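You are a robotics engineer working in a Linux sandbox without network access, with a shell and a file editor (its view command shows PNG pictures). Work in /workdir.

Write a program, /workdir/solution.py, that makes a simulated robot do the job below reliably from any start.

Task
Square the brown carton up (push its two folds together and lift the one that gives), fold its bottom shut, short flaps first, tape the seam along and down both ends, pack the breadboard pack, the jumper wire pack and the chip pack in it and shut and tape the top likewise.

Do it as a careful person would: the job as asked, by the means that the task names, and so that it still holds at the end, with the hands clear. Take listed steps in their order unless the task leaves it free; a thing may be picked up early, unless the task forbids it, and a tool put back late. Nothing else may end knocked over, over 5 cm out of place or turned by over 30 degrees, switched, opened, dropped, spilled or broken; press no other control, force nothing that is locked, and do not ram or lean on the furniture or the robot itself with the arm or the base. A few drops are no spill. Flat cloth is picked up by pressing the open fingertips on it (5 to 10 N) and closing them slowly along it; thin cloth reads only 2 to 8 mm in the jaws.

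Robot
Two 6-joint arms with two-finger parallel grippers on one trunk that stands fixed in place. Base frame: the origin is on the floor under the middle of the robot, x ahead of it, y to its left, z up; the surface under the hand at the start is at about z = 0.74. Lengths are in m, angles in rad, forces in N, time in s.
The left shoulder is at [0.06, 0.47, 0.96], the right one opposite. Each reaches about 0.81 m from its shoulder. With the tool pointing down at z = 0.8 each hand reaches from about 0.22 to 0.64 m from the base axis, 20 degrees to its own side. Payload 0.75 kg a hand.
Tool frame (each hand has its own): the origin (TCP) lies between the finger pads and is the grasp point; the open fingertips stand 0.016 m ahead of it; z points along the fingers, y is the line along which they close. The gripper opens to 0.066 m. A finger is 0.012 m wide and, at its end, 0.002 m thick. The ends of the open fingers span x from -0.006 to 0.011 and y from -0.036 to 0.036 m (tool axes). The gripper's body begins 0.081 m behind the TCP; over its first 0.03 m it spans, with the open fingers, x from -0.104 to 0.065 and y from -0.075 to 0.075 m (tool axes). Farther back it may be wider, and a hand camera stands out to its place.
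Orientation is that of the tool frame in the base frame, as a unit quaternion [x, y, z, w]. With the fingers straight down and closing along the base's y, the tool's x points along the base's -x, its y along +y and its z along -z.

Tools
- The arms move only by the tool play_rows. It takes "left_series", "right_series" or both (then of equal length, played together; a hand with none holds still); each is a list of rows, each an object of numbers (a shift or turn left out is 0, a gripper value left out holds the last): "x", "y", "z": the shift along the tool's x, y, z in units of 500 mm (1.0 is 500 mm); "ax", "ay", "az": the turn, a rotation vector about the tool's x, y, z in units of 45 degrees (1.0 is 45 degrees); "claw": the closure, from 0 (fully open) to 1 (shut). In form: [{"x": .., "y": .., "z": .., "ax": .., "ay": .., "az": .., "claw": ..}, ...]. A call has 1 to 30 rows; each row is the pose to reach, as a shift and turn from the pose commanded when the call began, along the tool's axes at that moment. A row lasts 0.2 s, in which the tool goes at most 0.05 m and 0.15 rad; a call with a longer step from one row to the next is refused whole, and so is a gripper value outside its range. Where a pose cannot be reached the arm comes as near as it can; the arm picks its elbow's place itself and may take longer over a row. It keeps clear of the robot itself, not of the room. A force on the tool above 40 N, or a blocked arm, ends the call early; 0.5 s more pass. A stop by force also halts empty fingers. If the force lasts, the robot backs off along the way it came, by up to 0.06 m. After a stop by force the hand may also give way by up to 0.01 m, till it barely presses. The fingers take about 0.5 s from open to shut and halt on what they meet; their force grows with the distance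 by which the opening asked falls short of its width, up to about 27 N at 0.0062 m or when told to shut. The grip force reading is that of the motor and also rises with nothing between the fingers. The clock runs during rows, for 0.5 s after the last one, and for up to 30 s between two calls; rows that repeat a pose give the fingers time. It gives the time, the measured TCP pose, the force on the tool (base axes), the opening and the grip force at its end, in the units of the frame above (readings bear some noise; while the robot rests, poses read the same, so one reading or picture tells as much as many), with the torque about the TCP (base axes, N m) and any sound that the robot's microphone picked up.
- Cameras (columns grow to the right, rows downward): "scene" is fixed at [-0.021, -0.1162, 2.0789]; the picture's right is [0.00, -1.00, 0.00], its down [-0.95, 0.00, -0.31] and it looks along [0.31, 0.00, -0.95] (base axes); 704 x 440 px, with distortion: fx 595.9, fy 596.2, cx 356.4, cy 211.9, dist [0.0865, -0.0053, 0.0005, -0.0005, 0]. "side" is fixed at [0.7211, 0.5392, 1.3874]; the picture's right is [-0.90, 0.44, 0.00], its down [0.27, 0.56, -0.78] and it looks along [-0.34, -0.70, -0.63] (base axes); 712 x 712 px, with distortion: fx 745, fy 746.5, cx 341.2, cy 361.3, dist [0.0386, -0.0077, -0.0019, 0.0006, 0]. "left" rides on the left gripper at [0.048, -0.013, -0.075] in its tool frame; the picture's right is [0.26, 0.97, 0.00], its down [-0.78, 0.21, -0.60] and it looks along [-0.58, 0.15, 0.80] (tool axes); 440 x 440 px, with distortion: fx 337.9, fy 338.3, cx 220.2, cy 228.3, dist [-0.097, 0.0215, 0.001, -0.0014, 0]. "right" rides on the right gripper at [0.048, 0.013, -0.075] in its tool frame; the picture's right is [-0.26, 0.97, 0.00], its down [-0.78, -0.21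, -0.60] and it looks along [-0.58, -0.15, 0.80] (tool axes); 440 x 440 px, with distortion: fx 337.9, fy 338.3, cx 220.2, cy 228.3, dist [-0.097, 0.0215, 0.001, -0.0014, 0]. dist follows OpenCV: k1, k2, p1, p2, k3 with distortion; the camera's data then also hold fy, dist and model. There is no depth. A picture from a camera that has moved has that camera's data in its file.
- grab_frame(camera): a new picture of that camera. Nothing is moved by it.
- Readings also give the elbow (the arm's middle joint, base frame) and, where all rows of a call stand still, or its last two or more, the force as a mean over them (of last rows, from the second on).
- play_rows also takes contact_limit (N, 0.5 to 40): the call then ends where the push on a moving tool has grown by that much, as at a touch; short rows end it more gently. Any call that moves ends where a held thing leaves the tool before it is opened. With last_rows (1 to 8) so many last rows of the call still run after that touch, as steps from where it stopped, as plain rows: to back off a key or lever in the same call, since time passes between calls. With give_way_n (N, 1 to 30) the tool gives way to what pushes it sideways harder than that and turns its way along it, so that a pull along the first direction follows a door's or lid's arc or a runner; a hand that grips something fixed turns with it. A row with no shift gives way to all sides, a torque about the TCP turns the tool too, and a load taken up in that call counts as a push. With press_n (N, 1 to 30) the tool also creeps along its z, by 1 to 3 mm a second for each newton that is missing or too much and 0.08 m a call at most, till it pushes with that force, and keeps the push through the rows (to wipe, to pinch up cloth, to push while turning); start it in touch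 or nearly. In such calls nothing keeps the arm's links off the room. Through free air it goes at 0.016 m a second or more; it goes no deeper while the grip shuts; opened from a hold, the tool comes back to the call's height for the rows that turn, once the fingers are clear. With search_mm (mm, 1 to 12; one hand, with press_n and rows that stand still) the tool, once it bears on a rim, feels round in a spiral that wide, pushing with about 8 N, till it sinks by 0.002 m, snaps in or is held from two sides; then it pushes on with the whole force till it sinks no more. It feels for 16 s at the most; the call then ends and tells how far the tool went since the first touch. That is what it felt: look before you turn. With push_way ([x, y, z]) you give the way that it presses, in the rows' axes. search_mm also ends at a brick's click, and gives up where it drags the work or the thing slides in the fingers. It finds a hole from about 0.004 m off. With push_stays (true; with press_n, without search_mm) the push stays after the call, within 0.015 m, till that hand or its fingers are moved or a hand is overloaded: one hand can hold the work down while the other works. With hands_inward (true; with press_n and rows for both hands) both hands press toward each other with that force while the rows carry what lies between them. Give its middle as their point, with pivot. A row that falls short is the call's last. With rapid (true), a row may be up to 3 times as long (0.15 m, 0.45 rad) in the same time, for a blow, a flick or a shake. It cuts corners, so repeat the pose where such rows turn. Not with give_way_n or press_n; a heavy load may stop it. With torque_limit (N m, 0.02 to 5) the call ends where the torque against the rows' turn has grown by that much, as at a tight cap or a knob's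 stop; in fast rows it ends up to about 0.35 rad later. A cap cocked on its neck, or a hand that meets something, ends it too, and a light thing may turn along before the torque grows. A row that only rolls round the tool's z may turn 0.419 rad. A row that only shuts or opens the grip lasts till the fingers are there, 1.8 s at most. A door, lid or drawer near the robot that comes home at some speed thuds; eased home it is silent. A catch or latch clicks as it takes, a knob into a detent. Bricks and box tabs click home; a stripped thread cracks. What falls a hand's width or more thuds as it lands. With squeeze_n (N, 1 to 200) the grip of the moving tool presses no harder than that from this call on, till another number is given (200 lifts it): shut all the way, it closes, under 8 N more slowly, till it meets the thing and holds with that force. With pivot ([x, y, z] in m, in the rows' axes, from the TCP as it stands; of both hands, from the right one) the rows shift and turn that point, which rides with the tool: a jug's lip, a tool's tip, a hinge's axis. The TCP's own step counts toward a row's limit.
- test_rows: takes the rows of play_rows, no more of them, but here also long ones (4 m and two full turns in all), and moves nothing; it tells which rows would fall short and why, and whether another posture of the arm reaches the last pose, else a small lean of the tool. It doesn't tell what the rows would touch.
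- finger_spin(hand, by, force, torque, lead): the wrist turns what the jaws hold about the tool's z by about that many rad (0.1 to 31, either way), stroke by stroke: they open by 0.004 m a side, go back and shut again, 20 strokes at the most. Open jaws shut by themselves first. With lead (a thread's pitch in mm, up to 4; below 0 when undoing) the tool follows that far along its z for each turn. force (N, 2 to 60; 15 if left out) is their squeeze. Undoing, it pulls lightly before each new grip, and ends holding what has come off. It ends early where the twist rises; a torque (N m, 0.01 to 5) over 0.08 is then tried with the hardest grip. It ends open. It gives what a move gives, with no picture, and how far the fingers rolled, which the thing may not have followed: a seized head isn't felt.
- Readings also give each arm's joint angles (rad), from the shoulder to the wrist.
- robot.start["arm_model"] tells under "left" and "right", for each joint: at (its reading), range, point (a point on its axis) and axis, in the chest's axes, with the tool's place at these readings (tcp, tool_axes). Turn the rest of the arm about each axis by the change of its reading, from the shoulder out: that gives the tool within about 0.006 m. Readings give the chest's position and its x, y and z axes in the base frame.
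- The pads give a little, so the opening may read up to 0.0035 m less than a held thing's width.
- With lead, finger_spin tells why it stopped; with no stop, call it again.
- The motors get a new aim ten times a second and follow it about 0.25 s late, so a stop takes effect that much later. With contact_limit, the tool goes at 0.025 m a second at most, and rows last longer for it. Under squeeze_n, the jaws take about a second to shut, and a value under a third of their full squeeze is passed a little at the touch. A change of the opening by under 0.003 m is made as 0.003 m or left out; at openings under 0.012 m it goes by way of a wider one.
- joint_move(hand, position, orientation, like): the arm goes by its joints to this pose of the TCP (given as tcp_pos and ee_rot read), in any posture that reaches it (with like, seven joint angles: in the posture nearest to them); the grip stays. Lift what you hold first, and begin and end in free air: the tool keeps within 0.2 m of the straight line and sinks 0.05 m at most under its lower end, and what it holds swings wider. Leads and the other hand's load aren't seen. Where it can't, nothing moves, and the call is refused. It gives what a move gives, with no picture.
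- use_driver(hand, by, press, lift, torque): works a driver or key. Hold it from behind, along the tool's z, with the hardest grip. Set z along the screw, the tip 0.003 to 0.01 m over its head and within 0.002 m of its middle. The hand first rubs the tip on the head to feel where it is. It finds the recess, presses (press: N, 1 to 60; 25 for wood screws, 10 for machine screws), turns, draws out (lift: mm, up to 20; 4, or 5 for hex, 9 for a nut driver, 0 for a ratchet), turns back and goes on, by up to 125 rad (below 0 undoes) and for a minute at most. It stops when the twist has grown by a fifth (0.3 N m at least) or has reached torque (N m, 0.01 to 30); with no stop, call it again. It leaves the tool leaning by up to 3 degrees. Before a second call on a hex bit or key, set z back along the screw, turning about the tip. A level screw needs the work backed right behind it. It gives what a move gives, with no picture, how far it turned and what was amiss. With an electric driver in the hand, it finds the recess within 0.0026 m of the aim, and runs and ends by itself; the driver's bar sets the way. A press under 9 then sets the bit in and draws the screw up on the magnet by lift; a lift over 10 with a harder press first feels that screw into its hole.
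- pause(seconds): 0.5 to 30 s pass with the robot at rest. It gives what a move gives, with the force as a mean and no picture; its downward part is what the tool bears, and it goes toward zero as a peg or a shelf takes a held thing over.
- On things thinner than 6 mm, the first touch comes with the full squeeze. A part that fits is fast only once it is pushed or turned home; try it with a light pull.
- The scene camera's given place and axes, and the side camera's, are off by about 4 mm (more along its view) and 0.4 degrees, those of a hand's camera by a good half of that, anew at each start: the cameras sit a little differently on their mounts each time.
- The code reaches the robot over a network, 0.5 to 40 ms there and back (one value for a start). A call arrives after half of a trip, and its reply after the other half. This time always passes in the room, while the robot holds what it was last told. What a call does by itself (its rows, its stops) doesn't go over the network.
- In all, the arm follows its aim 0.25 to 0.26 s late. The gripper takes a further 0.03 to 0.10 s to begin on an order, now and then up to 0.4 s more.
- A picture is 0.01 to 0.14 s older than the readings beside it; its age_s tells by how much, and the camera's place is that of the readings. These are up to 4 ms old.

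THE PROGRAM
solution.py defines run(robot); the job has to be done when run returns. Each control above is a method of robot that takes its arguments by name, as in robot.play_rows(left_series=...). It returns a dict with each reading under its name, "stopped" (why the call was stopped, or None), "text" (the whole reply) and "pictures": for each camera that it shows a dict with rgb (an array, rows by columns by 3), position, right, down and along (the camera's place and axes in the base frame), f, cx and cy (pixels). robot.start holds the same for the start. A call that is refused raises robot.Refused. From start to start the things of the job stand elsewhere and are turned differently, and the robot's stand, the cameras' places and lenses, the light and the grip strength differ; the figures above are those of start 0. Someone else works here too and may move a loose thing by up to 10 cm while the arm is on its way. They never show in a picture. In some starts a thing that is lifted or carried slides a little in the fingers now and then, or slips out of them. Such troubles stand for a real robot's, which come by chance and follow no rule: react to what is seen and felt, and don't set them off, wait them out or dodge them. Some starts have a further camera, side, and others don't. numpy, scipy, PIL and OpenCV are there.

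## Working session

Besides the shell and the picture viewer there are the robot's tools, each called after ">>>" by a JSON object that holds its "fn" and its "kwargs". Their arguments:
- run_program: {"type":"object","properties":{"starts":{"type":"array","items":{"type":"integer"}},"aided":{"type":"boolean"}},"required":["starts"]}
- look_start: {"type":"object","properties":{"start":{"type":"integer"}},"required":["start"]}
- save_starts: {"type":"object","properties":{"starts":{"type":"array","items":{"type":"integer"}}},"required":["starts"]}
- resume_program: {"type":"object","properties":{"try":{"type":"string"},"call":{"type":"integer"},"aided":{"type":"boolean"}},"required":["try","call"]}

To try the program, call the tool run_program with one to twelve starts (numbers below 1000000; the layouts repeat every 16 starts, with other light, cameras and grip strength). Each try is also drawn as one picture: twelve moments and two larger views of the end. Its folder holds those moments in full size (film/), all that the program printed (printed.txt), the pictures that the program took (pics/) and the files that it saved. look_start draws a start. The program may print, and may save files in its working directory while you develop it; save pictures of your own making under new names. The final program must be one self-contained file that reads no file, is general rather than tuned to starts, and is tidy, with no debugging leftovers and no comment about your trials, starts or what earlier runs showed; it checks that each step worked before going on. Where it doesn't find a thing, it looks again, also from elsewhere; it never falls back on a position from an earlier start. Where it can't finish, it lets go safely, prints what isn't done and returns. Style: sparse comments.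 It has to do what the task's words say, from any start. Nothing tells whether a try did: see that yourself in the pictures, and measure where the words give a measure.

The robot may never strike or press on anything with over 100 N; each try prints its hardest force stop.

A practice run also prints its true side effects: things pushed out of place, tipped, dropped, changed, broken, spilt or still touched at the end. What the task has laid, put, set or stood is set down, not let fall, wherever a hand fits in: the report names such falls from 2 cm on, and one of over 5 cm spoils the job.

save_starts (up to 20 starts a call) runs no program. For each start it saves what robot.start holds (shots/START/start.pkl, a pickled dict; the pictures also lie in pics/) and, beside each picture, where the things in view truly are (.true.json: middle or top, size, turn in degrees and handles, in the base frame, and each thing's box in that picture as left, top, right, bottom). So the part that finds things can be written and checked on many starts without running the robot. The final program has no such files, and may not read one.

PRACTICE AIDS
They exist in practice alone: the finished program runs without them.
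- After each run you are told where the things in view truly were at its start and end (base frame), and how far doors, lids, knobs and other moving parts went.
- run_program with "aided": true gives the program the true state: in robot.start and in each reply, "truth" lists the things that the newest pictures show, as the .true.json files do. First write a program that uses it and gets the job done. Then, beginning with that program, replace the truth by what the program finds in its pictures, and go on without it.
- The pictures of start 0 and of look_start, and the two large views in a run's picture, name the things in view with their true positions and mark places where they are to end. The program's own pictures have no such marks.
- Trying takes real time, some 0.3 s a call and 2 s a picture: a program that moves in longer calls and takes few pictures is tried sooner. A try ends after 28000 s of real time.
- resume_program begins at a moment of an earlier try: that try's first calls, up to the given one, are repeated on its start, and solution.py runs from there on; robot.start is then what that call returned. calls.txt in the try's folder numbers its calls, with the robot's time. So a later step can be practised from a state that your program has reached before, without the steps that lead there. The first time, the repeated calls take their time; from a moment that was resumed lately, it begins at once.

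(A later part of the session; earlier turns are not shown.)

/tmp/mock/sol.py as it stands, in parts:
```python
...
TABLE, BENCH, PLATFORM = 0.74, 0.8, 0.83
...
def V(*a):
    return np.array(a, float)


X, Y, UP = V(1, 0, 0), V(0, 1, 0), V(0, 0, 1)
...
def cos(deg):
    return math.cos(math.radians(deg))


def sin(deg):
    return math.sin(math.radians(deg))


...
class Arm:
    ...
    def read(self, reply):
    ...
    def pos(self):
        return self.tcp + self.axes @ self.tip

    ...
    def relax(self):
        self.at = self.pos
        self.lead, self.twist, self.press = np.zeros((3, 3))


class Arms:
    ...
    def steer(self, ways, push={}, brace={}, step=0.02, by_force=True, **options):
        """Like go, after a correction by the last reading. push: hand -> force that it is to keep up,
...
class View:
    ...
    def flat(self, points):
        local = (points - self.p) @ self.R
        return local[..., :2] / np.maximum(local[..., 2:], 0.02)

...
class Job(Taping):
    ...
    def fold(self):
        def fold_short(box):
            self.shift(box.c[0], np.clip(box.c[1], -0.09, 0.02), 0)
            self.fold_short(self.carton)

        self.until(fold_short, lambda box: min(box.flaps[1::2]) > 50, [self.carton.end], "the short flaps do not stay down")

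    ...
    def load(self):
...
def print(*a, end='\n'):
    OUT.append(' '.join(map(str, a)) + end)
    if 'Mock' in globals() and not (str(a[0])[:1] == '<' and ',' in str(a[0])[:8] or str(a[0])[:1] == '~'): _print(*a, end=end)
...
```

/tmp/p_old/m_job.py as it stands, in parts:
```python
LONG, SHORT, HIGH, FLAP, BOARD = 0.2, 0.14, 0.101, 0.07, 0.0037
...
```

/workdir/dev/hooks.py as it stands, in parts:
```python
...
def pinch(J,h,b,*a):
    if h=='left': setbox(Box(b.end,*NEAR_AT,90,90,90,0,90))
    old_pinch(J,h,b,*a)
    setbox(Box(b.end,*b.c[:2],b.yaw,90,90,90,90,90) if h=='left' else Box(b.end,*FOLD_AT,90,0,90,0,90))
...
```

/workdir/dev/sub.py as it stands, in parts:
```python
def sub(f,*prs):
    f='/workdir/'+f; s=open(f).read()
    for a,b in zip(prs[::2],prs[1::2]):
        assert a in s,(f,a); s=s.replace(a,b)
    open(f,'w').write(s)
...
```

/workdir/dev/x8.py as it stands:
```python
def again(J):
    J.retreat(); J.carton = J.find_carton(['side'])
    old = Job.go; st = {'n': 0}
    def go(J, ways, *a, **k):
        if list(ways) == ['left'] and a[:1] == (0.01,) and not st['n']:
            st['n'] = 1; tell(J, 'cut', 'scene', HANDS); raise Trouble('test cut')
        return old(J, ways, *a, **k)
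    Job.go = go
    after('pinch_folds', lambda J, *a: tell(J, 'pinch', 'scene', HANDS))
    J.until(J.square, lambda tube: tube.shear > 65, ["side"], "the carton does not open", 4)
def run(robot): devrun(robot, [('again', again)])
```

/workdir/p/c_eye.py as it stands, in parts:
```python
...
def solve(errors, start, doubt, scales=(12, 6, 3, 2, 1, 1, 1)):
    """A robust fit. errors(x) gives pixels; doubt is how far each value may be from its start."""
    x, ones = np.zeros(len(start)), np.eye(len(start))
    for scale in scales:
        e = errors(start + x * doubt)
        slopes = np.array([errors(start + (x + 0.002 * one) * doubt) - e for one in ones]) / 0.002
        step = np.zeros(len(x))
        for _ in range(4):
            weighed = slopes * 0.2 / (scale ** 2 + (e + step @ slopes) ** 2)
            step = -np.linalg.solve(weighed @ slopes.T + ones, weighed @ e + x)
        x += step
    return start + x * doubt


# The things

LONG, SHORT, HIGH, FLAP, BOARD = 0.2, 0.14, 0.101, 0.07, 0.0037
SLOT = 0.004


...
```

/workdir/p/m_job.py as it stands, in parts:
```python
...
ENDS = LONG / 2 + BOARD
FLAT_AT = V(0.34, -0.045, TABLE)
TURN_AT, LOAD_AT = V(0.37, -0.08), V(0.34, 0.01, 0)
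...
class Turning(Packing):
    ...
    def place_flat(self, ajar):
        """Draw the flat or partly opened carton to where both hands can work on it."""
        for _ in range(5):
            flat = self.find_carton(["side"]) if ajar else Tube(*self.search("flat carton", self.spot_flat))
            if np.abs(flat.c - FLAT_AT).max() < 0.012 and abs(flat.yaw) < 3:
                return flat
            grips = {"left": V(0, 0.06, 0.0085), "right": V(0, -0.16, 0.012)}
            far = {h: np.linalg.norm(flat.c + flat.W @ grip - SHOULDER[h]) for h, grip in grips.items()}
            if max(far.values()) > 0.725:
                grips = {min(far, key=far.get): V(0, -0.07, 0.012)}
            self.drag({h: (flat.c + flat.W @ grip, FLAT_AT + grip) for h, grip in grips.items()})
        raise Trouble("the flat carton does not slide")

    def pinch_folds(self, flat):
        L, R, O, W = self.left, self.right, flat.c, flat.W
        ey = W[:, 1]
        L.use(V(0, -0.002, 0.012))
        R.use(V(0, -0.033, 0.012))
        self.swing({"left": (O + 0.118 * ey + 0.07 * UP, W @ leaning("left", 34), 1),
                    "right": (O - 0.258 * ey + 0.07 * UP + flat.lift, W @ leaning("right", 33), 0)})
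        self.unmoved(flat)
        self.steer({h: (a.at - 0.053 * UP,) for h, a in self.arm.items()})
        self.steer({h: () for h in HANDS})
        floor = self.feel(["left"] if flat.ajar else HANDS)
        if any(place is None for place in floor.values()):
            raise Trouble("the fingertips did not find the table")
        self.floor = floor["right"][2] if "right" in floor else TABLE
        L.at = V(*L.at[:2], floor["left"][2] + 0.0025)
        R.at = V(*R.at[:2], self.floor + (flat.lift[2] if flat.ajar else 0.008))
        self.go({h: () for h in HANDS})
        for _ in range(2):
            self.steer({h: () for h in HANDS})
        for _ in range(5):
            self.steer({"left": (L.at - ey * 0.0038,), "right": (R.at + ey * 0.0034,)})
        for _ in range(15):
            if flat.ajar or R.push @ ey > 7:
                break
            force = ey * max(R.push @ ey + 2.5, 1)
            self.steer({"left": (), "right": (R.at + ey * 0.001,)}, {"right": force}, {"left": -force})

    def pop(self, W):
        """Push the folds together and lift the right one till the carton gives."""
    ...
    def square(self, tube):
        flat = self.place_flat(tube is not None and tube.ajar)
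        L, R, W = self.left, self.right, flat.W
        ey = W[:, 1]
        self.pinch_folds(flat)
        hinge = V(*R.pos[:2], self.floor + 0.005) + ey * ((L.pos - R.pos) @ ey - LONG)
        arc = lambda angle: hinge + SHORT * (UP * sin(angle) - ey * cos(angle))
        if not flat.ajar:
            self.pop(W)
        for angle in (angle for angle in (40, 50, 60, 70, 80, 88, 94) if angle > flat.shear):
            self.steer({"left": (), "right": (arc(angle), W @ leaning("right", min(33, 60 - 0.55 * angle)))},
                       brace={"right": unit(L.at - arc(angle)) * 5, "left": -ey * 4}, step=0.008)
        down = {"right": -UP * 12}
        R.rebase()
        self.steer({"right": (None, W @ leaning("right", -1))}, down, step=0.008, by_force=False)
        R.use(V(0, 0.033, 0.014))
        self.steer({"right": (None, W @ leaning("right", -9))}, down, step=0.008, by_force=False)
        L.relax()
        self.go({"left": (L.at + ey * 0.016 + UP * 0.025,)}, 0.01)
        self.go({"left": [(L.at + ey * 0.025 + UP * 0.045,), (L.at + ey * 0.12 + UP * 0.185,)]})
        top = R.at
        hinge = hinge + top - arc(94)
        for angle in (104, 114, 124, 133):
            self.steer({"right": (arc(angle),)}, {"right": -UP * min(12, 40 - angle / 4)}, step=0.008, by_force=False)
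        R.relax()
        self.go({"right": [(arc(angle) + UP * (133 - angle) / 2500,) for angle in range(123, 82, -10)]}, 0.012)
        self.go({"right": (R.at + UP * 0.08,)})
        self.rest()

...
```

```bash
cd /workdir && python3 - <<'E'
exec(open('dev/sub.py').read())
sub('p/m_job.py','FLAT_AT = V(0.34, -0.045, TABLE)','FLAT_AT = V(0.34, -0.05, TABLE)',
'.max() < 0.012 and abs(flat.yaw) < 3','.max() < 0.011 and abs(flat.yaw) < 3',
'O + 0.118 * ey','O + 0.112 * ey','O - 0.258 * ey','O - 0.253 * ey',
'''    def pinch_folds(self, flat):
''','''    def pinch_folds(self, flat, again):
        """True if the carton gives already, as it does once it has been opened."""
''',
'''        for _ in range(5):
            self.steer({"left": (L.at - ey * 0.0038,), "right": (R.at + ey * 0.0034,)})
        for _ in range(15):
            if flat.ajar or R.push @ ey > 7:
                break
            force = ey * max(R.push @ ey + 2.5, 1)
            self.steer({"left": (), "right": (R.at + ey * 0.001,)}, {"right": force}, {"left": -force})
''','''        for _ in range(4):
            self.steer({"left": (L.at - ey * 0.0033,), "right": (R.at + ey * 0.003,)})
        for _ in range(15):
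            if again and (L.pos - R.pos) @ ey < LONG + SHORT - 0.005:
                R.relax()
                return True
            if R.push @ ey > 7:
                break
            force = ey * max(R.push @ ey + 2.5, 1)
            self.steer({"left": (), "right": (R.at + ey * 0.001,)}, {"right": force}, {"left": -force})
        return False
''',
'''        self.pinch_folds(flat)
''','''        gives = self.pinch_folds(flat, tube is not None)
''',
'''        if not flat.ajar:
            self.pop(W)
        for angle in (angle for angle in (40, 50, 60, 70, 80, 88, 94) if angle > flat.shear):
''','''        if not gives:
            self.pop(W)
        for angle in [angle for angle in (12, 21, 30, 40, 50, 60, 70, 80, 88, 94) if arc(angle)[2] > R.pos[2] + 0.005]:
''')
E
sed -n '/def place_flat/,/def clasp_pose/p' p/m_job.py; ./mk dev/x8.py 114.103 150 again
```

```text
    def place_flat(self, ajar):
        """Draw the flat or partly opened carton to where both hands can work on it."""
        for _ in range(5):
            flat = self.find_carton(["side"]) if ajar else Tube(*self.search("flat carton", self.spot_flat))
            if np.abs(flat.c - FLAT_AT).max() < 0.011 and abs(flat.yaw) < 3:
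                return flat
            grips = {"left": V(0, 0.06, 0.0085), "right": V(0, -0.16, 0.012)}
            far = {h: np.linalg.norm(flat.c + flat.W @ grip - SHOULDER[h]) for h, grip in grips.items()}
            if max(far.values()) > 0.725:
                grips = {min(far, key=far.get): V(0, -0.07, 0.012)}
            self.drag({h: (flat.c + flat.W @ grip, FLAT_AT + grip) for h, grip in grips.items()})
        raise Trouble("the flat carton does not slide")

    def pinch_folds(self, flat, again):
        """True if the carton gives already, as it does once it has been opened."""
        L, R, O, W = self.left, self.right, flat.c, flat.W
        ey = W[:, 1]
        L.use(V(0, -0.002, 0.012))
        R.use(V(0, -0.033, 0.012))
        self.swing({"left": (O + 0.112 * ey + 0.07 * UP, W @ leaning("left", 34), 1),
                    "right": (O - 0.253 * ey + 0.07 * UP + flat.lift, W @ leaning("right", 33), 0)})
        self.unmoved(flat)
        self.steer({h: (a.at - 0.053 * UP,) for h, a in self.arm.items()})
        self.steer({h: () for h in HANDS})
        floor = self.feel(["left"] if flat.ajar else HANDS)
        if any(place is None for place in floor.values()):
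            raise Trouble("the fingertips did not find the table")
        self.floor = floor["right"][2] if "right" in floor else TABLE
        L.at = V(*L.at[:2], floor["left"][2] + 0.0025)
        R.at = V(*R.at[:2], self.floor + (flat.lift[2] if flat.ajar else 0.008))
        self.go({h: () for h in HANDS})
        for _ in range(2):
            self.steer({h: () for h in HANDS})
        for _ in range(4):
            self.steer({"left": (L.at - ey * 0.0033,), "right": (R.at + ey * 0.003,)})
        for _ in range(15):
            if again and (L.pos - R.pos) @ ey < LONG + SHORT - 0.005:
                R.relax()
                return True
            if R.push @ ey > 7:
                break
            force = ey * max(R.push @ ey + 2.5, 1)
            self.steer({"left": (), "right": (R.at + ey * 0.001,)}, {"right": force}, {"left": -force})
        return False

    def pop(self, W):
        """Push the folds together and lift the right one till the carton gives."""
        L, R = self.left, self.right
        ey = W[:, 1]
        span, force = np.linalg.norm(R.pos - L.pos), 12.5
        L.at = V(*L.pos[:2], L.at[2])
        for _ in range(25):
            way = unit(L.at - R.pos)
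            high = R.at[2] > self.floor + 0.069
            force += high
            rise = 0.007 * np.cross(W[:, 0], way) * (R.push @ way > 9 and not high)
            self.steer({"left": (), "right": (R.at + rise,)}, {"right": way * force}, {"left": -ey * max(R.push @ ey, 0)})
            if span - np.linalg.norm(R.pos - L.pos) > 0.008 or force > 19:
                break
        R.relax()

    def square(self, tube):
        flat = self.place_flat(tube is not None and tube.ajar)
        L, R, W = self.left, self.right, flat.W
        ey = W[:, 1]
        gives = self.pinch_folds(flat, tube is not None)
        hinge = V(*R.pos[:2], self.floor + 0.005) + ey * ((L.pos - R.pos) @ ey - LONG)
        arc = lambda angle: hinge + SHORT * (UP * sin(angle) - ey * cos(angle))
        if not gives:
            self.pop(W)
        for angle in [angle for angle in (12, 21, 30, 40, 50, 60, 70, 80, 88, 94) if arc(angle)[2] > R.pos[2] + 0.005]:
            self.steer({"left": (), "right": (arc(angle), W @ leaning("right", min(33, 60 - 0.55 * angle)))},
                       brace={"right": unit(L.at - arc(angle)) * 5, "left": -ey * 4}, step=0.008)
        down = {"right": -UP * 12}
        R.rebase()
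        self.steer({"right": (None, W @ leaning("right", -1))}, down, step=0.008, by_force=False)
        R.use(V(0, 0.033, 0.014))
        self.steer({"right": (None, W @ leaning("right", -9))}, down, step=0.008, by_force=False)
        L.relax()
        self.go({"left": (L.at + ey * 0.016 + UP * 0.025,)}, 0.01)
        self.go({"left": [(L.at + ey * 0.025 + UP * 0.045,), (L.at + ey * 0.12 + UP * 0.185,)]})
        top = R.at
        hinge = hinge + top - arc(94)
        for angle in (104, 114, 124, 133):
            self.steer({"right": (arc(angle),)}, {"right": -UP * min(12, 40 - angle / 4)}, step=0.008, by_force=False)
        R.relax()
        self.go({"right": [(arc(angle) + UP * (133 - angle) / 2500,) for angle in range(123, 82, -10)]}, 0.012)
        self.go({"right": (R.at + UP * 0.08,)})
        self.rest()

    def clasp_pose(self, h, W, roll, tilt):
resume 114_start103 150
```

>>> {"fn": "resume_program", "kwargs": {"try": "114_start103", "call": 150, "aided": true}}

```text
start 103: the program ran to its end; ended at 477 s after 244 calls; force stops 4, the hardest at 42 N; side effects: none; picture: runs/117_start103/film.png
truly, at the start (base frame, m): brown carton middle [0.362, -0.149, 0.742], turned -113.0 degrees; breadboard pack middle [0.525, -0.008, 0.75], turned -11.0 degrees; brown carton inside top [0.321, -0.132, 0.813], turned -113.0 degrees; jumper wire pack middle [0.411, 0.019, 0.753], turned -162.0 degrees; chip pack middle [0.388, 0.096, 0.752], turned 8.0 degrees; brown carton back wall middle [0.306, -0.278, 0.751], turned to 178.0 degrees (shut 90.0, open 0.0); brown carton back top flap middle [0.386, -0.312, 0.751], turned to 0.0 degrees (shut 90.0, open 0.0); brown carton back bottom flap middle [0.227, -0.244, 0.751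], turned to 0.0 degrees (shut 90.0, open 0.0); brown carton left wall middle [0.374, -0.122, 0.748], turned to 2.0 degrees (shut 90.0, open 0.0); brown carton front top flap middle [0.441, -0.184, 0.742], turned to 0.0 degrees (shut 90.0, open 0.0); brown carton left top flap middle [0.45, -0.154, 0.748], turned to 0.0 degrees (shut 90.0, open 0.0); brown carton front bottom flap middle [0.283, -0.115, 0.742], turned to 0.0 degrees (shut 90.0, open 0.0); brown carton left bottom flap middle [0.298, -0.089, 0.748], turned to 0.0 degrees (shut 90.0, open 0.0); red tape gun middle [0.499, -0.485, 0.769], turned 15.0 degrees
truly, at the end (base frame, m): brown carton middle [0.351, -0.05, 0.742], turned -90.0 degrees; breadboard pack middle [0.376, 0.562, 0.81], turned 0.0 degrees; brown carton inside top [0.306, -0.05, 0.814], turned -90.0 degrees; jumper wire pack middle [0.375, 0.476, 0.813], turned 180.0 degrees; chip pack middle [0.375, 0.392, 0.812], turned 0.0 degrees; brown carton right bottom flap middle [0.268, -0.22, 0.748], turned to -0.0 degrees (shut 90.0, open 0.0); brown carton back bottom flap middle [0.264, -0.189, 0.758], turned to 0.1 degrees (shut 90.0, open 0.0); brown carton right wall middle [0.35, -0.22, 0.748], turned to 5.3 degrees (shut 90.0, open 0.0); red tape gun middle [0.499, -0.485, 0.769], turned 15.0 degrees; brown carton back wall middle [0.35, -0.19, 0.759], turned to 174.7 degrees (shut 90.0, open 0.0); red meter lead middle [0.57, 0.358, 0.806]; brown carton left bottom flap middle [0.268, -0.02, 0.752], turned to 0.1 degrees (shut 90.0, open 0.0); black meter lead middle [0.577, 0.356, 0.806]; brown carton left wall middle [0.351, -0.02, 0.752], turned to 5.3 degrees (shut 90.0, open 0.0); brown carton back top flap middle [0.437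, -0.19, 0.758], turned to 0.1 degrees (shut 90.0, open 0.0)
truly, parts that move: brown carton back wall turns from 90 (shut) to 0 (open) degrees: 178 at the start, 128.4 to 178 on the way, 174.7 at the end; brown carton back top flap turns from 90 (shut) to 0 (open) degrees: 0 at the start, 0 to 0.1 on the way, 0.1 at the end; brown carton back bottom flap turns from 90 (shut) to 0 (open) degrees: 0 at the start, 0 to 0.1 on the way, 0.1 at the end; brown carton left wall turns from 90 (shut) to 0 (open) degrees: 2 at the start, 2 to 51.6 on the way, 5.3 at the end; brown carton front top flap turns from 90 (shut) to 0 (open) degrees: 0 at the start, 0 to 0.2 on the way, -0 at the end; brown carton left top flap turns from 90 (shut) to 0 (open) degrees: 0 at the start, 0 to 0.1 on the way, 0.1 at the end; brown carton front bottom flap turns from 90 (shut) to 0 (open) degrees: 0 at the start, 0 to 0.2 on the way, -0 at the end; brown carton left bottom flap turns from 90 (shut) to 0 (open) degrees: 0 at the start, 0 to 0.1 on the way, 0.1 at the end
!!@150 None None
!!@218 a move was stopped: stopped in row 3 (right hand): the force on the to [('square', 1254)]
!!@274 a move was stopped: stopped in row 3 (right hand): the force on the to [('square', 1254)]
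!!@321 a move was stopped: stopped in row 3 (right hand): the force on the to [('square', 1254)]
!!@377 a move was stopped: stopped in row 3 (right hand): the force on the to [('square', 1254)]
EXC Trouble('the carton does not open') [('again', 2023), ('until', 1795)] call 394
```

```bash
cd /workdir && cut -c1-220 runs/117_start103/dev.txt
```

```text
== again 150
!!@150 None None
[side] 335,-57 y3 s13  T err 0,-1,0 <@168> lw=12 | 335,-56,742 y-87 t0 
[side] 335,-58 y3 s14  T err 0,-2,0 <@174> lw=12 | 335,-56,742 y-87 t0 
drag 2 182
[side] 340,-52 y3 s7  T err 0,-1,-0 <@188> lw=5 | 340,-51,742 y-87 t0 
<pinch@208> lw=8 | 339,-54,743 y-87 t0 | L 336,44,749 e -0,-3,1 P 1,-0,-0 | R 349,-288,754 e 0,0,0 P 2,2,-1 
STOP@218 stopped in row 3 (right hand): the force on the tool passed its limit 
Trying again: a move was stopped: stopped in row 3 (right hand): the force on the tool passed its limit at 42 N (the readings are from after the stop); the commanded pose is now the measured one.
!!@218 a move was stopped: stopped in row 3 (right hand): the force on the to [('square', 1254)]
[side] 353,-55 y4 s7  T err 1,-1,-0 <@235> lw=6 | 352,-54,742 y-86 t0 
drag 2 244
<pinch@264> lw=8 | 340,-50,742 y-90 t0 | L 340,49,747 e -1,-2,0 P -3,-0,0 | R 340,-283,754 e 0,0,0 P 1,3,-1 
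STOP@274 stopped in row 3 (right hand): the force on the tool passed its limit 
Trying again: a move was stopped: stopped in row 3 (right hand): the force on the tool passed its limit at 41 N (the readings are from after the stop); the commanded pose is now the measured one.
!!@274 a move was stopped: stopped in row 3 (right hand): the force on the to [('square', 1254)]
[side] 349,-53 y1 s5  T err 1,-1,0 <@291> lw=5 | 348,-52,742 y-89 t0 
<pinch@311> lw=10 | 346,-57,742 y-88 t0 | L 342,41,747 e -4,-4,-0 P -2,1,-1 | R 351,-286,754 e 0,0,0 P -0,2,-0 
STOP@321 stopped in row 3 (right hand): the force on the tool passed its limit 
Trying again: a move was stopped: stopped in row 3 (right hand): the force on the tool passed its limit at 40 N (the readings are from after the stop); the commanded pose is now the measured one.
!!@321 a move was stopped: stopped in row 3 (right hand): the force on the to [('square', 1254)]
[side] 359,-63 y3 s6  T err 1,-1,0 <@338> lw=5 | 358,-62,742 y-87 t0 
drag 2 347
<pinch@367> lw=8 | 337,-52,742 y-90 t0 | L 338,47,747 e -2,-2,0 P -0,-1,-1 | R 336,-286,754 e 0,0,0 P 1,2,-0 
STOP@377 stopped in row 3 (right hand): the force on the tool passed its limit 
Trying again: a move was stopped: stopped in row 3 (right hand): the force on the tool passed its limit at 40 N (the readings are from after the stop); the commanded pose is now the measured one.
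!!@377 a move was stopped: stopped in row 3 (right hand): the force on the to [('square', 1254)]
[side] 351,-51 y-0 s6  T err 0,-1,-0 <@394> lw=5 | 351,-50,742 y-90 t0 
EXC Trouble('the carton does not open') [('again', 2023), ('until', 1795)] call 394
```

```bash
cd /workdir && python3 - <<'E'
import pickle,numpy as np
np.set_printoptions(precision=3,suppress=True)
for run,lo,hi in (('117_start103',258,275),('116_start103',200,208),('114_start103',133,141)):
  L=pickle.load(open(f'runs/{run}/log.pkl','rb'))
  for e in L:
    if e[0]=='move' and lo<=e[3]<=hi:
        r=e[2]; T={t['name']:t for t in r.get('truth',[])}
        f=lambda v,k=1e3:','.join('%d'%round(x*k) for x in v)
        print(e[3],'R',f(r['right_tcp_pos']),'at',f(e[4]['right'][0]),'F',f(r['right_contact_force'],1),'| L',f(r['left_tcp_pos']),'F',f(r['left_contact_force'],1),'|',T.get('brown carton left wall',{}).get('now'),T.get('brown carton',{}).get('centre'),T.get('brown carton',{}).get('tilt'))
E
```

```text
258 R 347,-276,785 at 340,-298,754 F 0,0,1 | L 344,74,757 F -1,1,2 | 4.7 [0.341, -0.047, 0.742] 0
259 R 346,-273,784 at 340,-295,754 F -1,-1,1 | L 344,70,757 F -1,1,1 | 4.7 [0.341, -0.047, 0.742] 0
260 R 343,-270,782 at 340,-292,754 F -2,-1,1 | L 344,68,755 F -2,2,2 | 4.7 [0.341, -0.047, 0.742] 0
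261 R 343,-267,782 at 340,-289,754 F -2,-1,1 | L 344,64,755 F -2,3,2 | 5.0 [0.342, -0.048, 0.742] 0
262 R 342,-265,782 at 340,-288,754 F 1,-3,0 | L 345,63,755 F 2,1,3 | 5.9 [0.342, -0.05, 0.742] 0
263 R 343,-260,783 at 340,-287,754 F -1,-3,1 | L 342,63,755 F 3,0,0 | 8.2 [0.34, -0.05, 0.742] 0
265 R 343,-259,811 at 340,-288,780 F 1,1,-3 | L 337,63,755 F 0,0,-1 | 13.6 [0.338, -0.05, 0.746] 2
266 R 342,-260,829 at 340,-282,801 F 0,0,-3 | L 341,61,757 F -1,2,-1 | 14.0 [0.339, -0.053, 0.751] 5
267 R 341,-251,850 at 340,-272,821 F 0,0,-2 | L 344,64,756 F 1,-1,0 | 16.3 [0.339, -0.05, 0.756] 8
268 R 342,-238,869 at 340,-258,841 F 0,-1,-3 | L 344,65,755 F -2,2,0 | 20.0 [0.34, -0.047, 0.76] 11
269 R 341,-219,886 at 340,-241,858 F 0,-2,-3 | L 344,65,755 F 0,1,2 | 23.5 [0.339, -0.046, 0.766] 14
270 R 340,-198,897 at 340,-221,872 F -2,-3,1 | L 343,66,754 F 0,2,0 | 25.7 [0.339, -0.044, 0.773] 18
271 R 340,-174,903 at 340,-199,882 F -2,-2,-1 | L 343,65,754 F -1,2,1 | 25.5 [0.339, -0.041, 0.783] 24
272 R 349,-156,915 at 340,-175,889 F -4,-11,12 | L 349,70,753 F 0,7,0 | 25.0 [0.346, -0.033, 0.79] 29
273 R 350,-126,934 at 341,-156,891 F -4,-18,28 | L 350,71,753 F 0,11,-6 | 36.3 [0.346, -0.03, 0.792] 30
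274 R 352,-117,940 at 341,-141,890 F 1,0,5 | L 350,73,753 F 0,3,1 | 37.3 [0.348, -0.028, 0.795] 32
275 R 354,-116,990 at 353,-143,967 F 0,0,-2 | L 350,73,753 F -1,0,0 | 22.6 [0.348, -0.018, 0.808] 42
200 R 343,-278,782 at 341,-301,754 F 2,0,-2 | L 346,87,753 F 3,-8,-6 | 5.3 [0.345, -0.042, 0.742] 0
201 R 344,-279,783 at 341,-301,754 F 0,0,-2 | L 344,88,754 F 3,-9,-7 | 5.3 [0.345, -0.042, 0.742] 0
202 R 348,-275,785 at 341,-297,754 F -1,0,-1 | L 348,87,755 F -1,-1,0 | 5.3 [0.345, -0.042, 0.742] 0
203 R 346,-272,783 at 341,-294,754 F -1,-1,2 | L 356,84,757 F -1,1,2 | 5.3 [0.345, -0.042, 0.742] 0
204 R 344,-268,782 at 341,-290,754 F 0,0,1 | L 352,80,755 F -2,1,2 | 5.3 [0.345, -0.042, 0.742] 0
205 R 343,-265,782 at 341,-287,754 F -2,0,2 | L 350,75,756 F -2,2,1 | 5.3 [0.345, -0.042, 0.742] 0
206 R 345,-261,783 at 341,-284,754 F -2,-1,1 | L 350,70,755 F -2,2,3 | 5.3 [0.346, -0.043, 0.742] 0
207 R 345,-259,783 at 341,-283,754 F 1,-3,2 | L 349,69,755 F 0,4,2 | 6.6 [0.345, -0.044, 0.742] 0
208 R 343,-255,784 at 341,-282,754 F -3,-2,1 | L 347,66,756 F 0,2,0 | 8.9 [0.344, -0.046, 0.742] 0
133 R 348,-268,785 at 343,-291,754 F -1,-1,2 | L 337,80,755 F -2,2,2 | 2.0 [0.338, -0.042, 0.742] 0
134 R 346,-265,784 at 343,-288,754 F -1,-1,2 | L 336,74,754 F -1,1,2 | 2.0 [0.338, -0.042, 0.742] 0
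135 R 345,-264,782 at 343,-284,754 F -1,-1,0 | L 337,72,754 F -1,2,3 | 2.0 [0.338, -0.043, 0.742] 0
136 R 345,-264,782 at 343,-283,754 F -1,-6,0 | L 337,69,756 F 0,6,2 | 2.0 [0.338, -0.044, 0.742] 0
137 R 344,-263,782 at 343,-282,754 F 3,-4,-2 | L 335,69,755 F 4,3,3 | 2.0 [0.337, -0.044, 0.742] 0
138 R 346,-262,783 at 343,-281,754 F -1,-10,1 | L 335,70,755 F 1,5,3 | 2.0 [0.337, -0.043, 0.742] 0
139 R 343,-262,789 at 343,-281,761 F 2,-8,-3 | L 335,71,755 F 2,8,0 | 3.1 [0.336, -0.043, 0.743] 1
140 R 346,-261,790 at 343,-281,761 F 0,-13,-1 | L 334,71,755 F 1,10,6 | 5.1 [0.337, -0.042, 0.742] 0
141 R 345,-260,797 at 343,-281,768 F 2,-11,-2 | L 335,71,755 F -2,14,4 | 8.2 [0.337, -0.042, 0.742] 0
```

```bash
cd /workdir && python3 - <<'E'
exec(open('dev/sub.py').read())
sub('p/m_job.py','''        arc = lambda angle: hinge + SHORT * (UP * sin(angle) - ey * cos(angle))
''','''        # An opened carton would tip up unless the fingertip keeps inside the arc of its fold.
        inside = gives * (ey * 0.02 - UP * 0.006)
        arc = lambda angle: hinge + SHORT * (UP * sin(angle) - ey * cos(angle)) + inside * max(cos(angle), 0)
''')
sub('dev/x8.py','"the carton does not open", 4','"the carton does not open", 2')
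E
./mk dev/x8.py 114.103 150 again
```

```text
resume 114_start103 150
```

>>> {"fn": "resume_program", "kwargs": {"try": "114_start103", "call": 150, "aided": true}}

```text
start 103: the program ran to its end; ended at 362 s after 139 calls; force stops 2, the hardest at 41 N; side effects: none; picture: runs/118_start103/film.png
truly, at the start (base frame, m): brown carton middle [0.362, -0.149, 0.742], turned -113.0 degrees; breadboard pack middle [0.525, -0.008, 0.75], turned -11.0 degrees; brown carton inside top [0.321, -0.132, 0.813], turned -113.0 degrees; jumper wire pack middle [0.411, 0.019, 0.753], turned -162.0 degrees; chip pack middle [0.388, 0.096, 0.752], turned 8.0 degrees; brown carton back wall middle [0.306, -0.278, 0.751], turned to 178.0 degrees (shut 90.0, open 0.0); brown carton back top flap middle [0.386, -0.312, 0.751], turned to 0.0 degrees (shut 90.0, open 0.0); brown carton back bottom flap middle [0.227, -0.244, 0.751], turned to 0.0 degrees (shut 90.0, open 0.0); brown carton left wall middle [0.374, -0.122, 0.748], turned to 2.0 degrees (shut 90.0, open 0.0); brown carton front top flap middle [0.441, -0.184, 0.742], turned to 0.0 degrees (shut 90.0, open 0.0); brown carton left top flap middle [0.45, -0.154, 0.748], turned to 0.0 degrees (shut 90.0, open 0.0); brown carton front bottom flap middle [0.283, -0.115, 0.742], turned to 0.0 degrees (shut 90.0, open 0.0); brown carton left bottom flap middle [0.298, -0.089, 0.748], turned to 0.0 degrees (shut 90.0, open 0.0); red tape gun middle [0.499, -0.485, 0.769], turned 15.0 degrees
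truly, at the end (base frame, m): brown carton middle [0.347, -0.052, 0.742], turned -89.0 degrees; brown carton inside top [0.303, -0.053, 0.814], turned -89.0 degrees; jumper wire pack middle [0.375, 0.476, 0.813], turned 180.0 degrees; chip pack middle [0.375, 0.392, 0.812], turned 0.0 degrees; brown carton right bottom flap middle [0.269, -0.224, 0.748], turned to 0.0 degrees (shut 90.0, open 0.0); brown carton back bottom flap middle [0.264, -0.194, 0.757], turned to 0.1 degrees (shut 90.0, open 0.0); brown carton right wall middle [0.352, -0.222, 0.748], turned to 4.7 degrees (shut 90.0, open 0.0); red tape gun middle [0.499, -0.485, 0.769], turned 15.0 degrees; brown carton back wall middle [0.351, -0.191, 0.757], turned to 175.3 degrees (shut 90.0, open 0.0); red meter lead middle [0.57, 0.358, 0.806]; black meter lead middle [0.577, 0.356, 0.806]; brown carton left bottom flap middle [0.264, -0.024, 0.751], turned to 0.0 degrees (shut 90.0, open 0.0); brown carton left wall middle [0.347, -0.022, 0.751], turned to 4.7 degrees (shut 90.0, open 0.0); brown carton back top flap middle [0.437, -0.189, 0.757], turned to 0.1 degrees (shut 90.0, open 0.0)
truly, parts that move: brown carton back wall turns from 90 (shut) to 0 (open) degrees: 178 at the start, 128.4 to 178 on the way, 175.3 at the end; brown carton back top flap turns from 90 (shut) to 0 (open) degrees: 0 at the start, 0 to 0.1 on the way, 0.1 at the end; brown carton back bottom flap turns from 90 (shut) to 0 (open) degrees: 0 at the start, 0 to 0.1 on the way, 0.1 at the end; brown carton left wall turns from 90 (shut) to 0 (open) degrees: 2 at the start, 2 to 51.6 on the way, 4.7 at the end; brown carton front top flap turns from 90 (shut) to 0 (open) degrees: 0 at the start, -0.1 to 0.1 on the way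, -0 at the end; brown carton left top flap turns from 90 (shut) to 0 (open) degrees: 0 at the start, 0 to 0 on the way, 0 at the end; brown carton front bottom flap turns from 90 (shut) to 0 (open) degrees: 0 at the start, 0 to 0.2 on the way, -0 at the end; brown carton left bottom flap turns from 90 (shut) to 0 (open) degrees: 0 at the start, 0 to 0 on the way, 0 at the end
!!@150 None None
!!@217 a move was stopped: stopped in row 3 (right hand): the force on the to [('square', 1256)]
!!@272 a move was stopped: stopped in row 3 (right hand): the force on the to [('square', 1256)]
EXC Trouble('the carton does not open') [('again', 2025), ('until', 1797)] call 289
```

```bash
cd /workdir && cut -c1-220 runs/118_start103/dev.txt; cat > dev/arc.py <<'E'
import pickle,numpy as np,sys,re
run=sys.argv[1]; L=pickle.load(open(f'runs/{run}/log.pkl','rb'))
for lo in map(int,re.findall(r'<pinch@(\d+)',open(f'runs/{run}/dev.txt').read())):
  for e in L:
    if e[0]=='move' and lo-2<=e[3]<=lo+12:
        r=e[2]; T={t['name']:t for t in r.get('truth',[])}
        f=lambda v,k=1e3:','.join('%d'%round(x*k) for x in v)
        print(e[3],'R',f(r['right_tcp_pos']),'at',f(e[4]['right'][0]),'F',f(r['right_contact_force'],1),'| L',f(r['left_tcp_pos']),'F',f(r['left_contact_force'],1),'|',T.get('brown carton left wall',{}).get('now'),T.get('brown carton',{}).get('tilt'))
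E
python3 dev/arc.py 118_start103
```

```text
== again 150
!!@150 None None
[side] 335,-57 y3 s13  T err 0,-1,0 <@168> lw=12 | 335,-56,742 y-87 t0 
[side] 335,-57 y3 s14  T err 0,-1,0 <@174> lw=12 | 335,-56,742 y-87 t0 
drag 2 182
[side] 340,-48 y2 s6  T err 0,0,-0 <@188> lw=5 | 340,-48,742 y-88 t0 
<pinch@207> lw=9 | 337,-51,742 y-88 t0 | L 334,47,747 e -3,-4,0 P -1,-0,1 | R 347,-282,754 e 0,0,0 P 0,2,-0 
STOP@217 stopped in row 3 (right hand): the force on the tool passed its limit 
Trying again: a move was stopped: stopped in row 3 (right hand): the force on the tool passed its limit at 40 N (the readings are from after the stop); the commanded pose is now the measured one.
!!@217 a move was stopped: stopped in row 3 (right hand): the force on the to [('square', 1256)]
[side] 352,-52 y4 s7  T err 1,-1,-0 <@234> lw=6 | 351,-51,742 y-86 t0 
drag 2 243
<pinch@262> lw=8 | 337,-49,742 y-89 t0 | L 335,50,747 e -2,-2,-0 P -2,-1,0 | R 339,-282,754 e 0,0,0 P 2,3,-0 
STOP@272 stopped in row 3 (right hand): the force on the tool passed its limit 
Trying again: a move was stopped: stopped in row 3 (right hand): the force on the tool passed its limit at 41 N (the readings are from after the stop); the commanded pose is now the measured one.
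!!@272 a move was stopped: stopped in row 3 (right hand): the force on the to [('square', 1256)]
[side] 348,-52 y2 s5  T err 1,-0,1 <@289> lw=5 | 347,-52,742 y-89 t0 
EXC Trouble('the carton does not open') [('again', 2025), ('until', 1797)] call 289
205 R 351,-264,783 at 348,-288,754 F 0,-3,1 | L 339,64,756 F -1,3,1 | 6.4 0
206 R 349,-260,783 at 348,-287,754 F 0,-2,0 | L 335,62,755 F 1,0,-1 | 9.0 0
208 R 348,-242,804 at 347,-270,774 F 0,-2,-2 | L 335,67,753 F -1,1,-2 | 21.1 0
209 R 348,-241,824 at 347,-264,796 F -1,-1,-2 | L 338,64,756 F -1,2,-1 | 22.0 3
210 R 346,-233,845 at 346,-256,816 F 0,0,-3 | L 339,65,755 F 2,0,-3 | 22.0 7
211 R 347,-224,864 at 346,-244,837 F 0,-1,-2 | L 338,65,755 F 2,-1,-3 | 22.4 11
212 R 346,-209,882 at 345,-229,855 F 1,0,-2 | L 338,66,756 F 2,-1,-2 | 24.7 15
213 R 345,-189,896 at 345,-212,869 F -1,-2,-1 | L 338,67,755 F 1,0,-2 | 24.8 20
214 R 344,-169,903 at 344,-193,881 F -1,-3,1 | L 340,64,757 F 0,3,-2 | 24.7 25
215 R 351,-153,913 at 344,-173,888 F -4,-11,11 | L 344,72,754 F 2,6,1 | 21.2 31
216 R 355,-134,929 at 343,-157,891 F -6,-20,26 | L 345,73,754 F -1,13,1 | 25.0 34
217 R 356,-113,941 at 343,-143,891 F 0,-1,5 | L 346,74,753 F 0,2,1 | 32.9 35
218 R 355,-113,991 at 358,-140,969 F 0,1,-2 | L 346,74,753 F 0,0,0 | 23.2 42
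219 R 354,-114,1042 at 358,-140,1019 F 0,1,-1 | L 346,74,753 F 0,0,0 | 22.7 4
260 R 343,-264,783 at 340,-287,754 F -1,-2,2 | L 340,66,755 F 1,4,2 | 5.9 0
261 R 342,-260,783 at 340,-286,754 F -2,-3,0 | L 337,64,755 F 2,1,0 | 7.8 0
263 R 342,-242,804 at 339,-268,774 F 1,-1,-2 | L 336,66,755 F 1,1,-2 | 21.9 0
264 R 340,-238,824 at 339,-262,795 F 1,-2,-2 | L 337,66,755 F 1,0,-2 | 22.1 3
265 R 340,-233,844 at 339,-254,816 F -1,0,-2 | L 337,66,755 F -1,2,-2 | 22.1 7
266 R 340,-220,864 at 339,-242,836 F 0,-1,-3 | L 338,64,757 F -1,2,0 | 24.0 11
267 R 339,-206,882 at 339,-227,854 F 1,-2,-2 | L 338,63,757 F 0,1,-1 | 24.4 15
268 R 338,-186,895 at 339,-210,869 F -2,-2,0 | L 337,66,755 F 0,0,0 | 24.2 21
269 R 337,-167,901 at 338,-191,880 F -2,-3,1 | L 337,67,754 F 0,1,0 | 23.5 26
270 R 348,-152,914 at 338,-171,888 F -4,-12,12 | L 343,72,753 F -1,8,0 | 22.1 30
271 R 350,-127,932 at 338,-155,891 F -6,-18,27 | L 345,73,752 F -1,9,0 | 31.0 32
272 R 350,-110,942 at 338,-141,890 F 0,-1,6 | L 344,73,752 F -2,3,4 | 36.0 34
273 R 350,-110,991 at 351,-136,970 F 0,0,-2 | L 344,73,753 F -2,3,1 | 22.6 43
274 R 349,-111,1043 at 351,-136,1020 F 1,0,-1 | L 344,73,753 F 0,0,0 | 22.1 23
```

```bash
cd /workdir && python3 - <<'E'
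exec(open('dev/sub.py').read())
sub('p/m_job.py','''        # An opened carton would tip up unless the fingertip keeps inside the arc of its fold.
        inside = gives * (ey * 0.02 - UP * 0.006)
''','''        # The fold of an opened carton rides up the finger, so the tip has to keep inside its arc.
        inside = gives * (ey * 0.023 - UP * 0.019)
''','inside * max(cos(angle), 0)','inside * np.clip((88 - angle) / 28, 0, 1)','(12, 21, 30, 40, 50,','(21, 30, 40, 50,')
E
./mk dev/x8.py 114.103 150 again
```

```text
resume 114_start103 150
```

>>> {"fn": "resume_program", "kwargs": {"try": "114_start103", "call": 150, "aided": true}}

```text
start 103: the program ran to its end; ended at 369 s after 143 calls; force stops 2, the hardest at 40 N; side effects: none; picture: runs/119_start103/film.png
truly, at the start (base frame, m): brown carton middle [0.362, -0.149, 0.742], turned -113.0 degrees; breadboard pack middle [0.525, -0.008, 0.75], turned -11.0 degrees; brown carton inside top [0.321, -0.132, 0.813], turned -113.0 degrees; jumper wire pack middle [0.411, 0.019, 0.753], turned -162.0 degrees; chip pack middle [0.388, 0.096, 0.752], turned 8.0 degrees; brown carton back wall middle [0.306, -0.278, 0.751], turned to 178.0 degrees (shut 90.0, open 0.0); brown carton back top flap middle [0.386, -0.312, 0.751], turned to 0.0 degrees (shut 90.0, open 0.0); brown carton back bottom flap middle [0.227, -0.244, 0.751], turned to 0.0 degrees (shut 90.0, open 0.0); brown carton left wall middle [0.374, -0.122, 0.748], turned to 2.0 degrees (shut 90.0, open 0.0); brown carton front top flap middle [0.441, -0.184, 0.742], turned to 0.0 degrees (shut 90.0, open 0.0); brown carton left top flap middle [0.45, -0.154, 0.748], turned to 0.0 degrees (shut 90.0, open 0.0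); brown carton front bottom flap middle [0.283, -0.115, 0.742], turned to 0.0 degrees (shut 90.0, open 0.0); brown carton left bottom flap middle [0.298, -0.089, 0.748], turned to 0.0 degrees (shut 90.0, open 0.0); red tape gun middle [0.499, -0.485, 0.769], turned 15.0 degrees
truly, at the end (base frame, m): brown carton middle [0.357, -0.061, 0.742], turned -86.0 degrees; brown carton inside top [0.313, -0.064, 0.813], turned -86.0 degrees; jumper wire pack middle [0.375, 0.476, 0.813], turned 180.0 degrees; chip pack middle [0.375, 0.392, 0.812], turned 0.0 degrees; brown carton right bottom flap middle [0.286, -0.236, 0.748], turned to 0.0 degrees (shut 90.0, open 0.0); brown carton back bottom flap middle [0.28, -0.206, 0.759], turned to 0.1 degrees (shut 90.0, open 0.0); brown carton right wall middle [0.368, -0.231, 0.748], turned to 5.4 degrees (shut 90.0, open 0.0); red tape gun middle [0.499, -0.485, 0.769], turned 15.0 degrees; brown carton back wall middle [0.366, -0.2, 0.759], turned to 174.6 degrees (shut 90.0, open 0.0); red meter lead middle [0.57, 0.358, 0.806]; black meter lead middle [0.577, 0.356, 0.806]; brown carton left bottom flap middle [0.273, -0.036, 0.752], turned to 0.0 degrees (shut 90.0, open 0.0); brown carton left wall middle [0.356, -0.031, 0.752], turned to 5.4 degrees (shut 90.0, open 0.0); brown carton back top flap middle [0.452, -0.195, 0.759], turned to 0.1 degrees (shut 90.0, open 0.0)
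truly, parts that move: brown carton back wall turns from 90 (shut) to 0 (open) degrees: 178 at the start, 128.4 to 178 on the way, 174.6 at the end; brown carton back top flap turns from 90 (shut) to 0 (open) degrees: 0 at the start, 0 to 0.1 on the way, 0.1 at the end; brown carton back bottom flap turns from 90 (shut) to 0 (open) degrees: 0 at the start, 0 to 0.1 on the way, 0.1 at the end; brown carton left wall turns from 90 (shut) to 0 (open) degrees: 2 at the start, 2 to 51.6 on the way, 5.4 at the end; brown carton front top flap turns from 90 (shut) to 0 (open) degrees: 0 at the start, 0 to 0.1 on the way, 0 at the end; brown carton left top flap turns from 90 (shut) to 0 (open) degrees: 0 at the start, 0 to 0 on the way, 0 at the end; brown carton front bottom flap turns from 90 (shut) to 0 (open) degrees: 0 at the start, 0 to 0.2 on the way, 0 at the end; brown carton left bottom flap turns from 90 (shut) to 0 (open) degrees: 0 at the start, 0 to 0 on the way, 0 at the end
!!@150 None None
!!@230 a move was stopped: stopped in row 2 (right hand): the force on the to [('square', 1256)]
!!@276 a move was stopped: stopped in row 2 (right hand): the force on the to [('square', 1256)]
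EXC Trouble('the carton does not open') [('again', 2025), ('until', 1797)] call 293
```

```bash
cd /workdir && cut -c1-220 runs/119_start103/dev.txt; python3 dev/arc.py 119_start103
```

```text
== again 150
!!@150 None None
[side] 335,-57 y3 s13  T err 0,-1,0 <@168> lw=12 | 335,-56,742 y-87 t0 
[side] 335,-57 y3 s14  T err 0,-1,0 <@174> lw=12 | 335,-56,742 y-87 t0 
drag 2 182
[side] 339,-49 y3 s7  T err 0,-1,0 <@188> lw=5 | 339,-48,742 y-87 t0 
drag 2 196
[side] 341,-49 y0 s5  T err 0,-0,0 <@202> lw=5 | 341,-49,742 y-90 t0 
<pinch@221> lw=8 | 338,-52,742 y-89 t0 | L 338,47,747 e -3,-3,-0 P -1,0,-1 | R 342,-285,754 e 0,0,0 P 1,1,2 
STOP@230 stopped in row 2 (right hand): the force on the tool passed its limit 
Trying again: a move was stopped: stopped in row 2 (right hand): the force on the tool passed its limit at 40 N (the readings are from after the stop); the commanded pose is now the measured one.
!!@230 a move was stopped: stopped in row 2 (right hand): the force on the to [('square', 1256)]
[side] 347,-54 y2 s6  T err 0,-1,-0 <@247> lw=5 | 347,-53,742 y-88 t0 
<pinch@267> lw=9 | 345,-57,742 y-88 t0 | L 341,41,747 e -2,-2,-0 P -2,-0,-2 | R 354,-288,754 e 0,0,0 P 1,1,-1 
STOP@276 stopped in row 2 (right hand): the force on the tool passed its limit 
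Trying again: a move was stopped: stopped in row 2 (right hand): the force on the tool passed its limit at 40 N (the readings are from after the stop); the commanded pose is now the measured one.
!!@276 a move was stopped: stopped in row 2 (right hand): the force on the to [('square', 1256)]
[side] 358,-62 y4 s7  T err 1,-1,-0 <@293> lw=5 | 357,-61,742 y-86 t0 
EXC Trouble('the carton does not open') [('again', 2025), ('until', 1797)] call 293
219 R 344,-268,782 at 343,-289,754 F 0,-2,-1 | L 341,61,756 F 1,2,1 | 5.8 0
220 R 344,-263,783 at 343,-288,754 F -1,-1,-2 | L 339,61,755 F 1,0,1 | 8.1 0
222 R 344,-234,812 at 341,-261,782 F 0,-2,-2 | L 339,64,754 F 0,2,0 | 25.7 1
223 R 342,-229,830 at 341,-252,802 F 0,-1,-3 | L 342,64,755 F -1,2,0 | 25.4 4
224 R 344,-216,850 at 341,-238,822 F 0,-2,-2 | L 344,62,757 F -1,3,-1 | 25.3 10
225 R 341,-198,866 at 341,-220,839 F 0,-1,-2 | L 342,62,756 F 0,0,0 | 24.6 15
226 R 343,-180,879 at 341,-200,853 F -2,-6,3 | L 342,66,754 F 0,2,2 | 23.9 20
227 R 348,-166,898 at 341,-186,870 F -3,-9,6 | L 348,69,754 F 0,8,-3 | 22.9 25
228 R 352,-151,914 at 341,-171,883 F -4,-19,20 | L 349,71,753 F 1,10,-6 | 23.3 30
229 R 352,-132,932 at 341,-158,891 F -5,-20,27 | L 349,71,753 F -3,16,0 | 27.7 33
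230 R 353,-109,944 at 341,-144,890 F 1,-1,6 | L 349,72,753 F -1,3,2 | 35.8 35
231 R 354,-108,994 at 354,-136,971 F 1,0,-1 | L 349,72,753 F -2,2,0 | 22.6 44
232 R 354,-109,1044 at 354,-136,1021 F 0,1,-1 | L 349,72,753 F -1,1,1 | 22.1 31
233 R 354,-109,1045 at 354,-136,1021 F 0,1,-2 | L 352,68,804 F 2,-2,-2 | 5.3 0
265 R 359,-271,783 at 356,-295,754 F 0,-2,1 | L 345,56,756 F -1,2,2 | 6.7 0
266 R 356,-266,783 at 356,-294,754 F -1,-1,1 | L 343,56,756 F 2,0,2 | 8.9 0
268 R 354,-239,811 at 353,-266,782 F 1,-2,-1 | L 342,57,755 F 1,1,-1 | 27.1 0
269 R 354,-232,831 at 353,-257,802 F 0,-2,-3 | L 344,56,756 F 1,0,-1 | 26.4 5
270 R 352,-222,851 at 352,-243,822 F 2,-1,-2 | L 344,57,756 F 1,0,-1 | 25.7 10
271 R 351,-204,867 at 351,-225,839 F 1,0,-2 | L 342,56,756 F 0,0,0 | 24.7 15
272 R 352,-186,878 at 351,-205,853 F -1,-5,3 | L 346,60,755 F -1,4,1 | 22.7 21
273 R 355,-173,896 at 350,-191,870 F -2,-9,7 | L 350,62,755 F 0,7,0 | 21.4 26
274 R 360,-155,914 at 349,-176,883 F -5,-18,19 | L 352,63,754 F 0,10,0 | 22.8 31
275 R 361,-137,931 at 349,-163,891 F -4,-19,27 | L 352,64,753 F 0,14,-1 | 26.2 34
276 R 362,-124,939 at 348,-149,891 F 1,-1,4 | L 352,65,753 F 0,2,4 | 30.2 36
277 R 362,-124,990 at 364,-150,966 F 0,0,-1 | L 352,65,753 F -1,1,1 | 22.7 42
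278 R 362,-123,1041 at 364,-150,1016 F -1,0,-2 | L 352,65,753 F 0,0,1 | 22.2 12
279 R 362,-124,1041 at 364,-150,1016 F 1,0,-2 | L 355,60,805 F 3,-3,-3 | 5.4 0
```

```bash
cd /workdir && python3 - <<'E'
exec(open('dev/sub.py').read())
sub('p/m_job.py','''        # The fold of an opened carton rides up the finger, so the tip has to keep inside its arc.
        inside = gives * (ey * 0.023 - UP * 0.019)
''','''        # The fold of an opened carton rides up the finger; a more upright hand, kept inside its arc, holds it down.
        lean, inside = (16, ey * 0.011 - UP * 0.012) if gives else (33, np.zeros(3))
''','min(33, 60 - 0.55 * angle)','min(lean, 60 - 0.55 * angle)')
E
./mk dev/x8.py 114.103 150 again
```

```text
resume 114_start103 150
```

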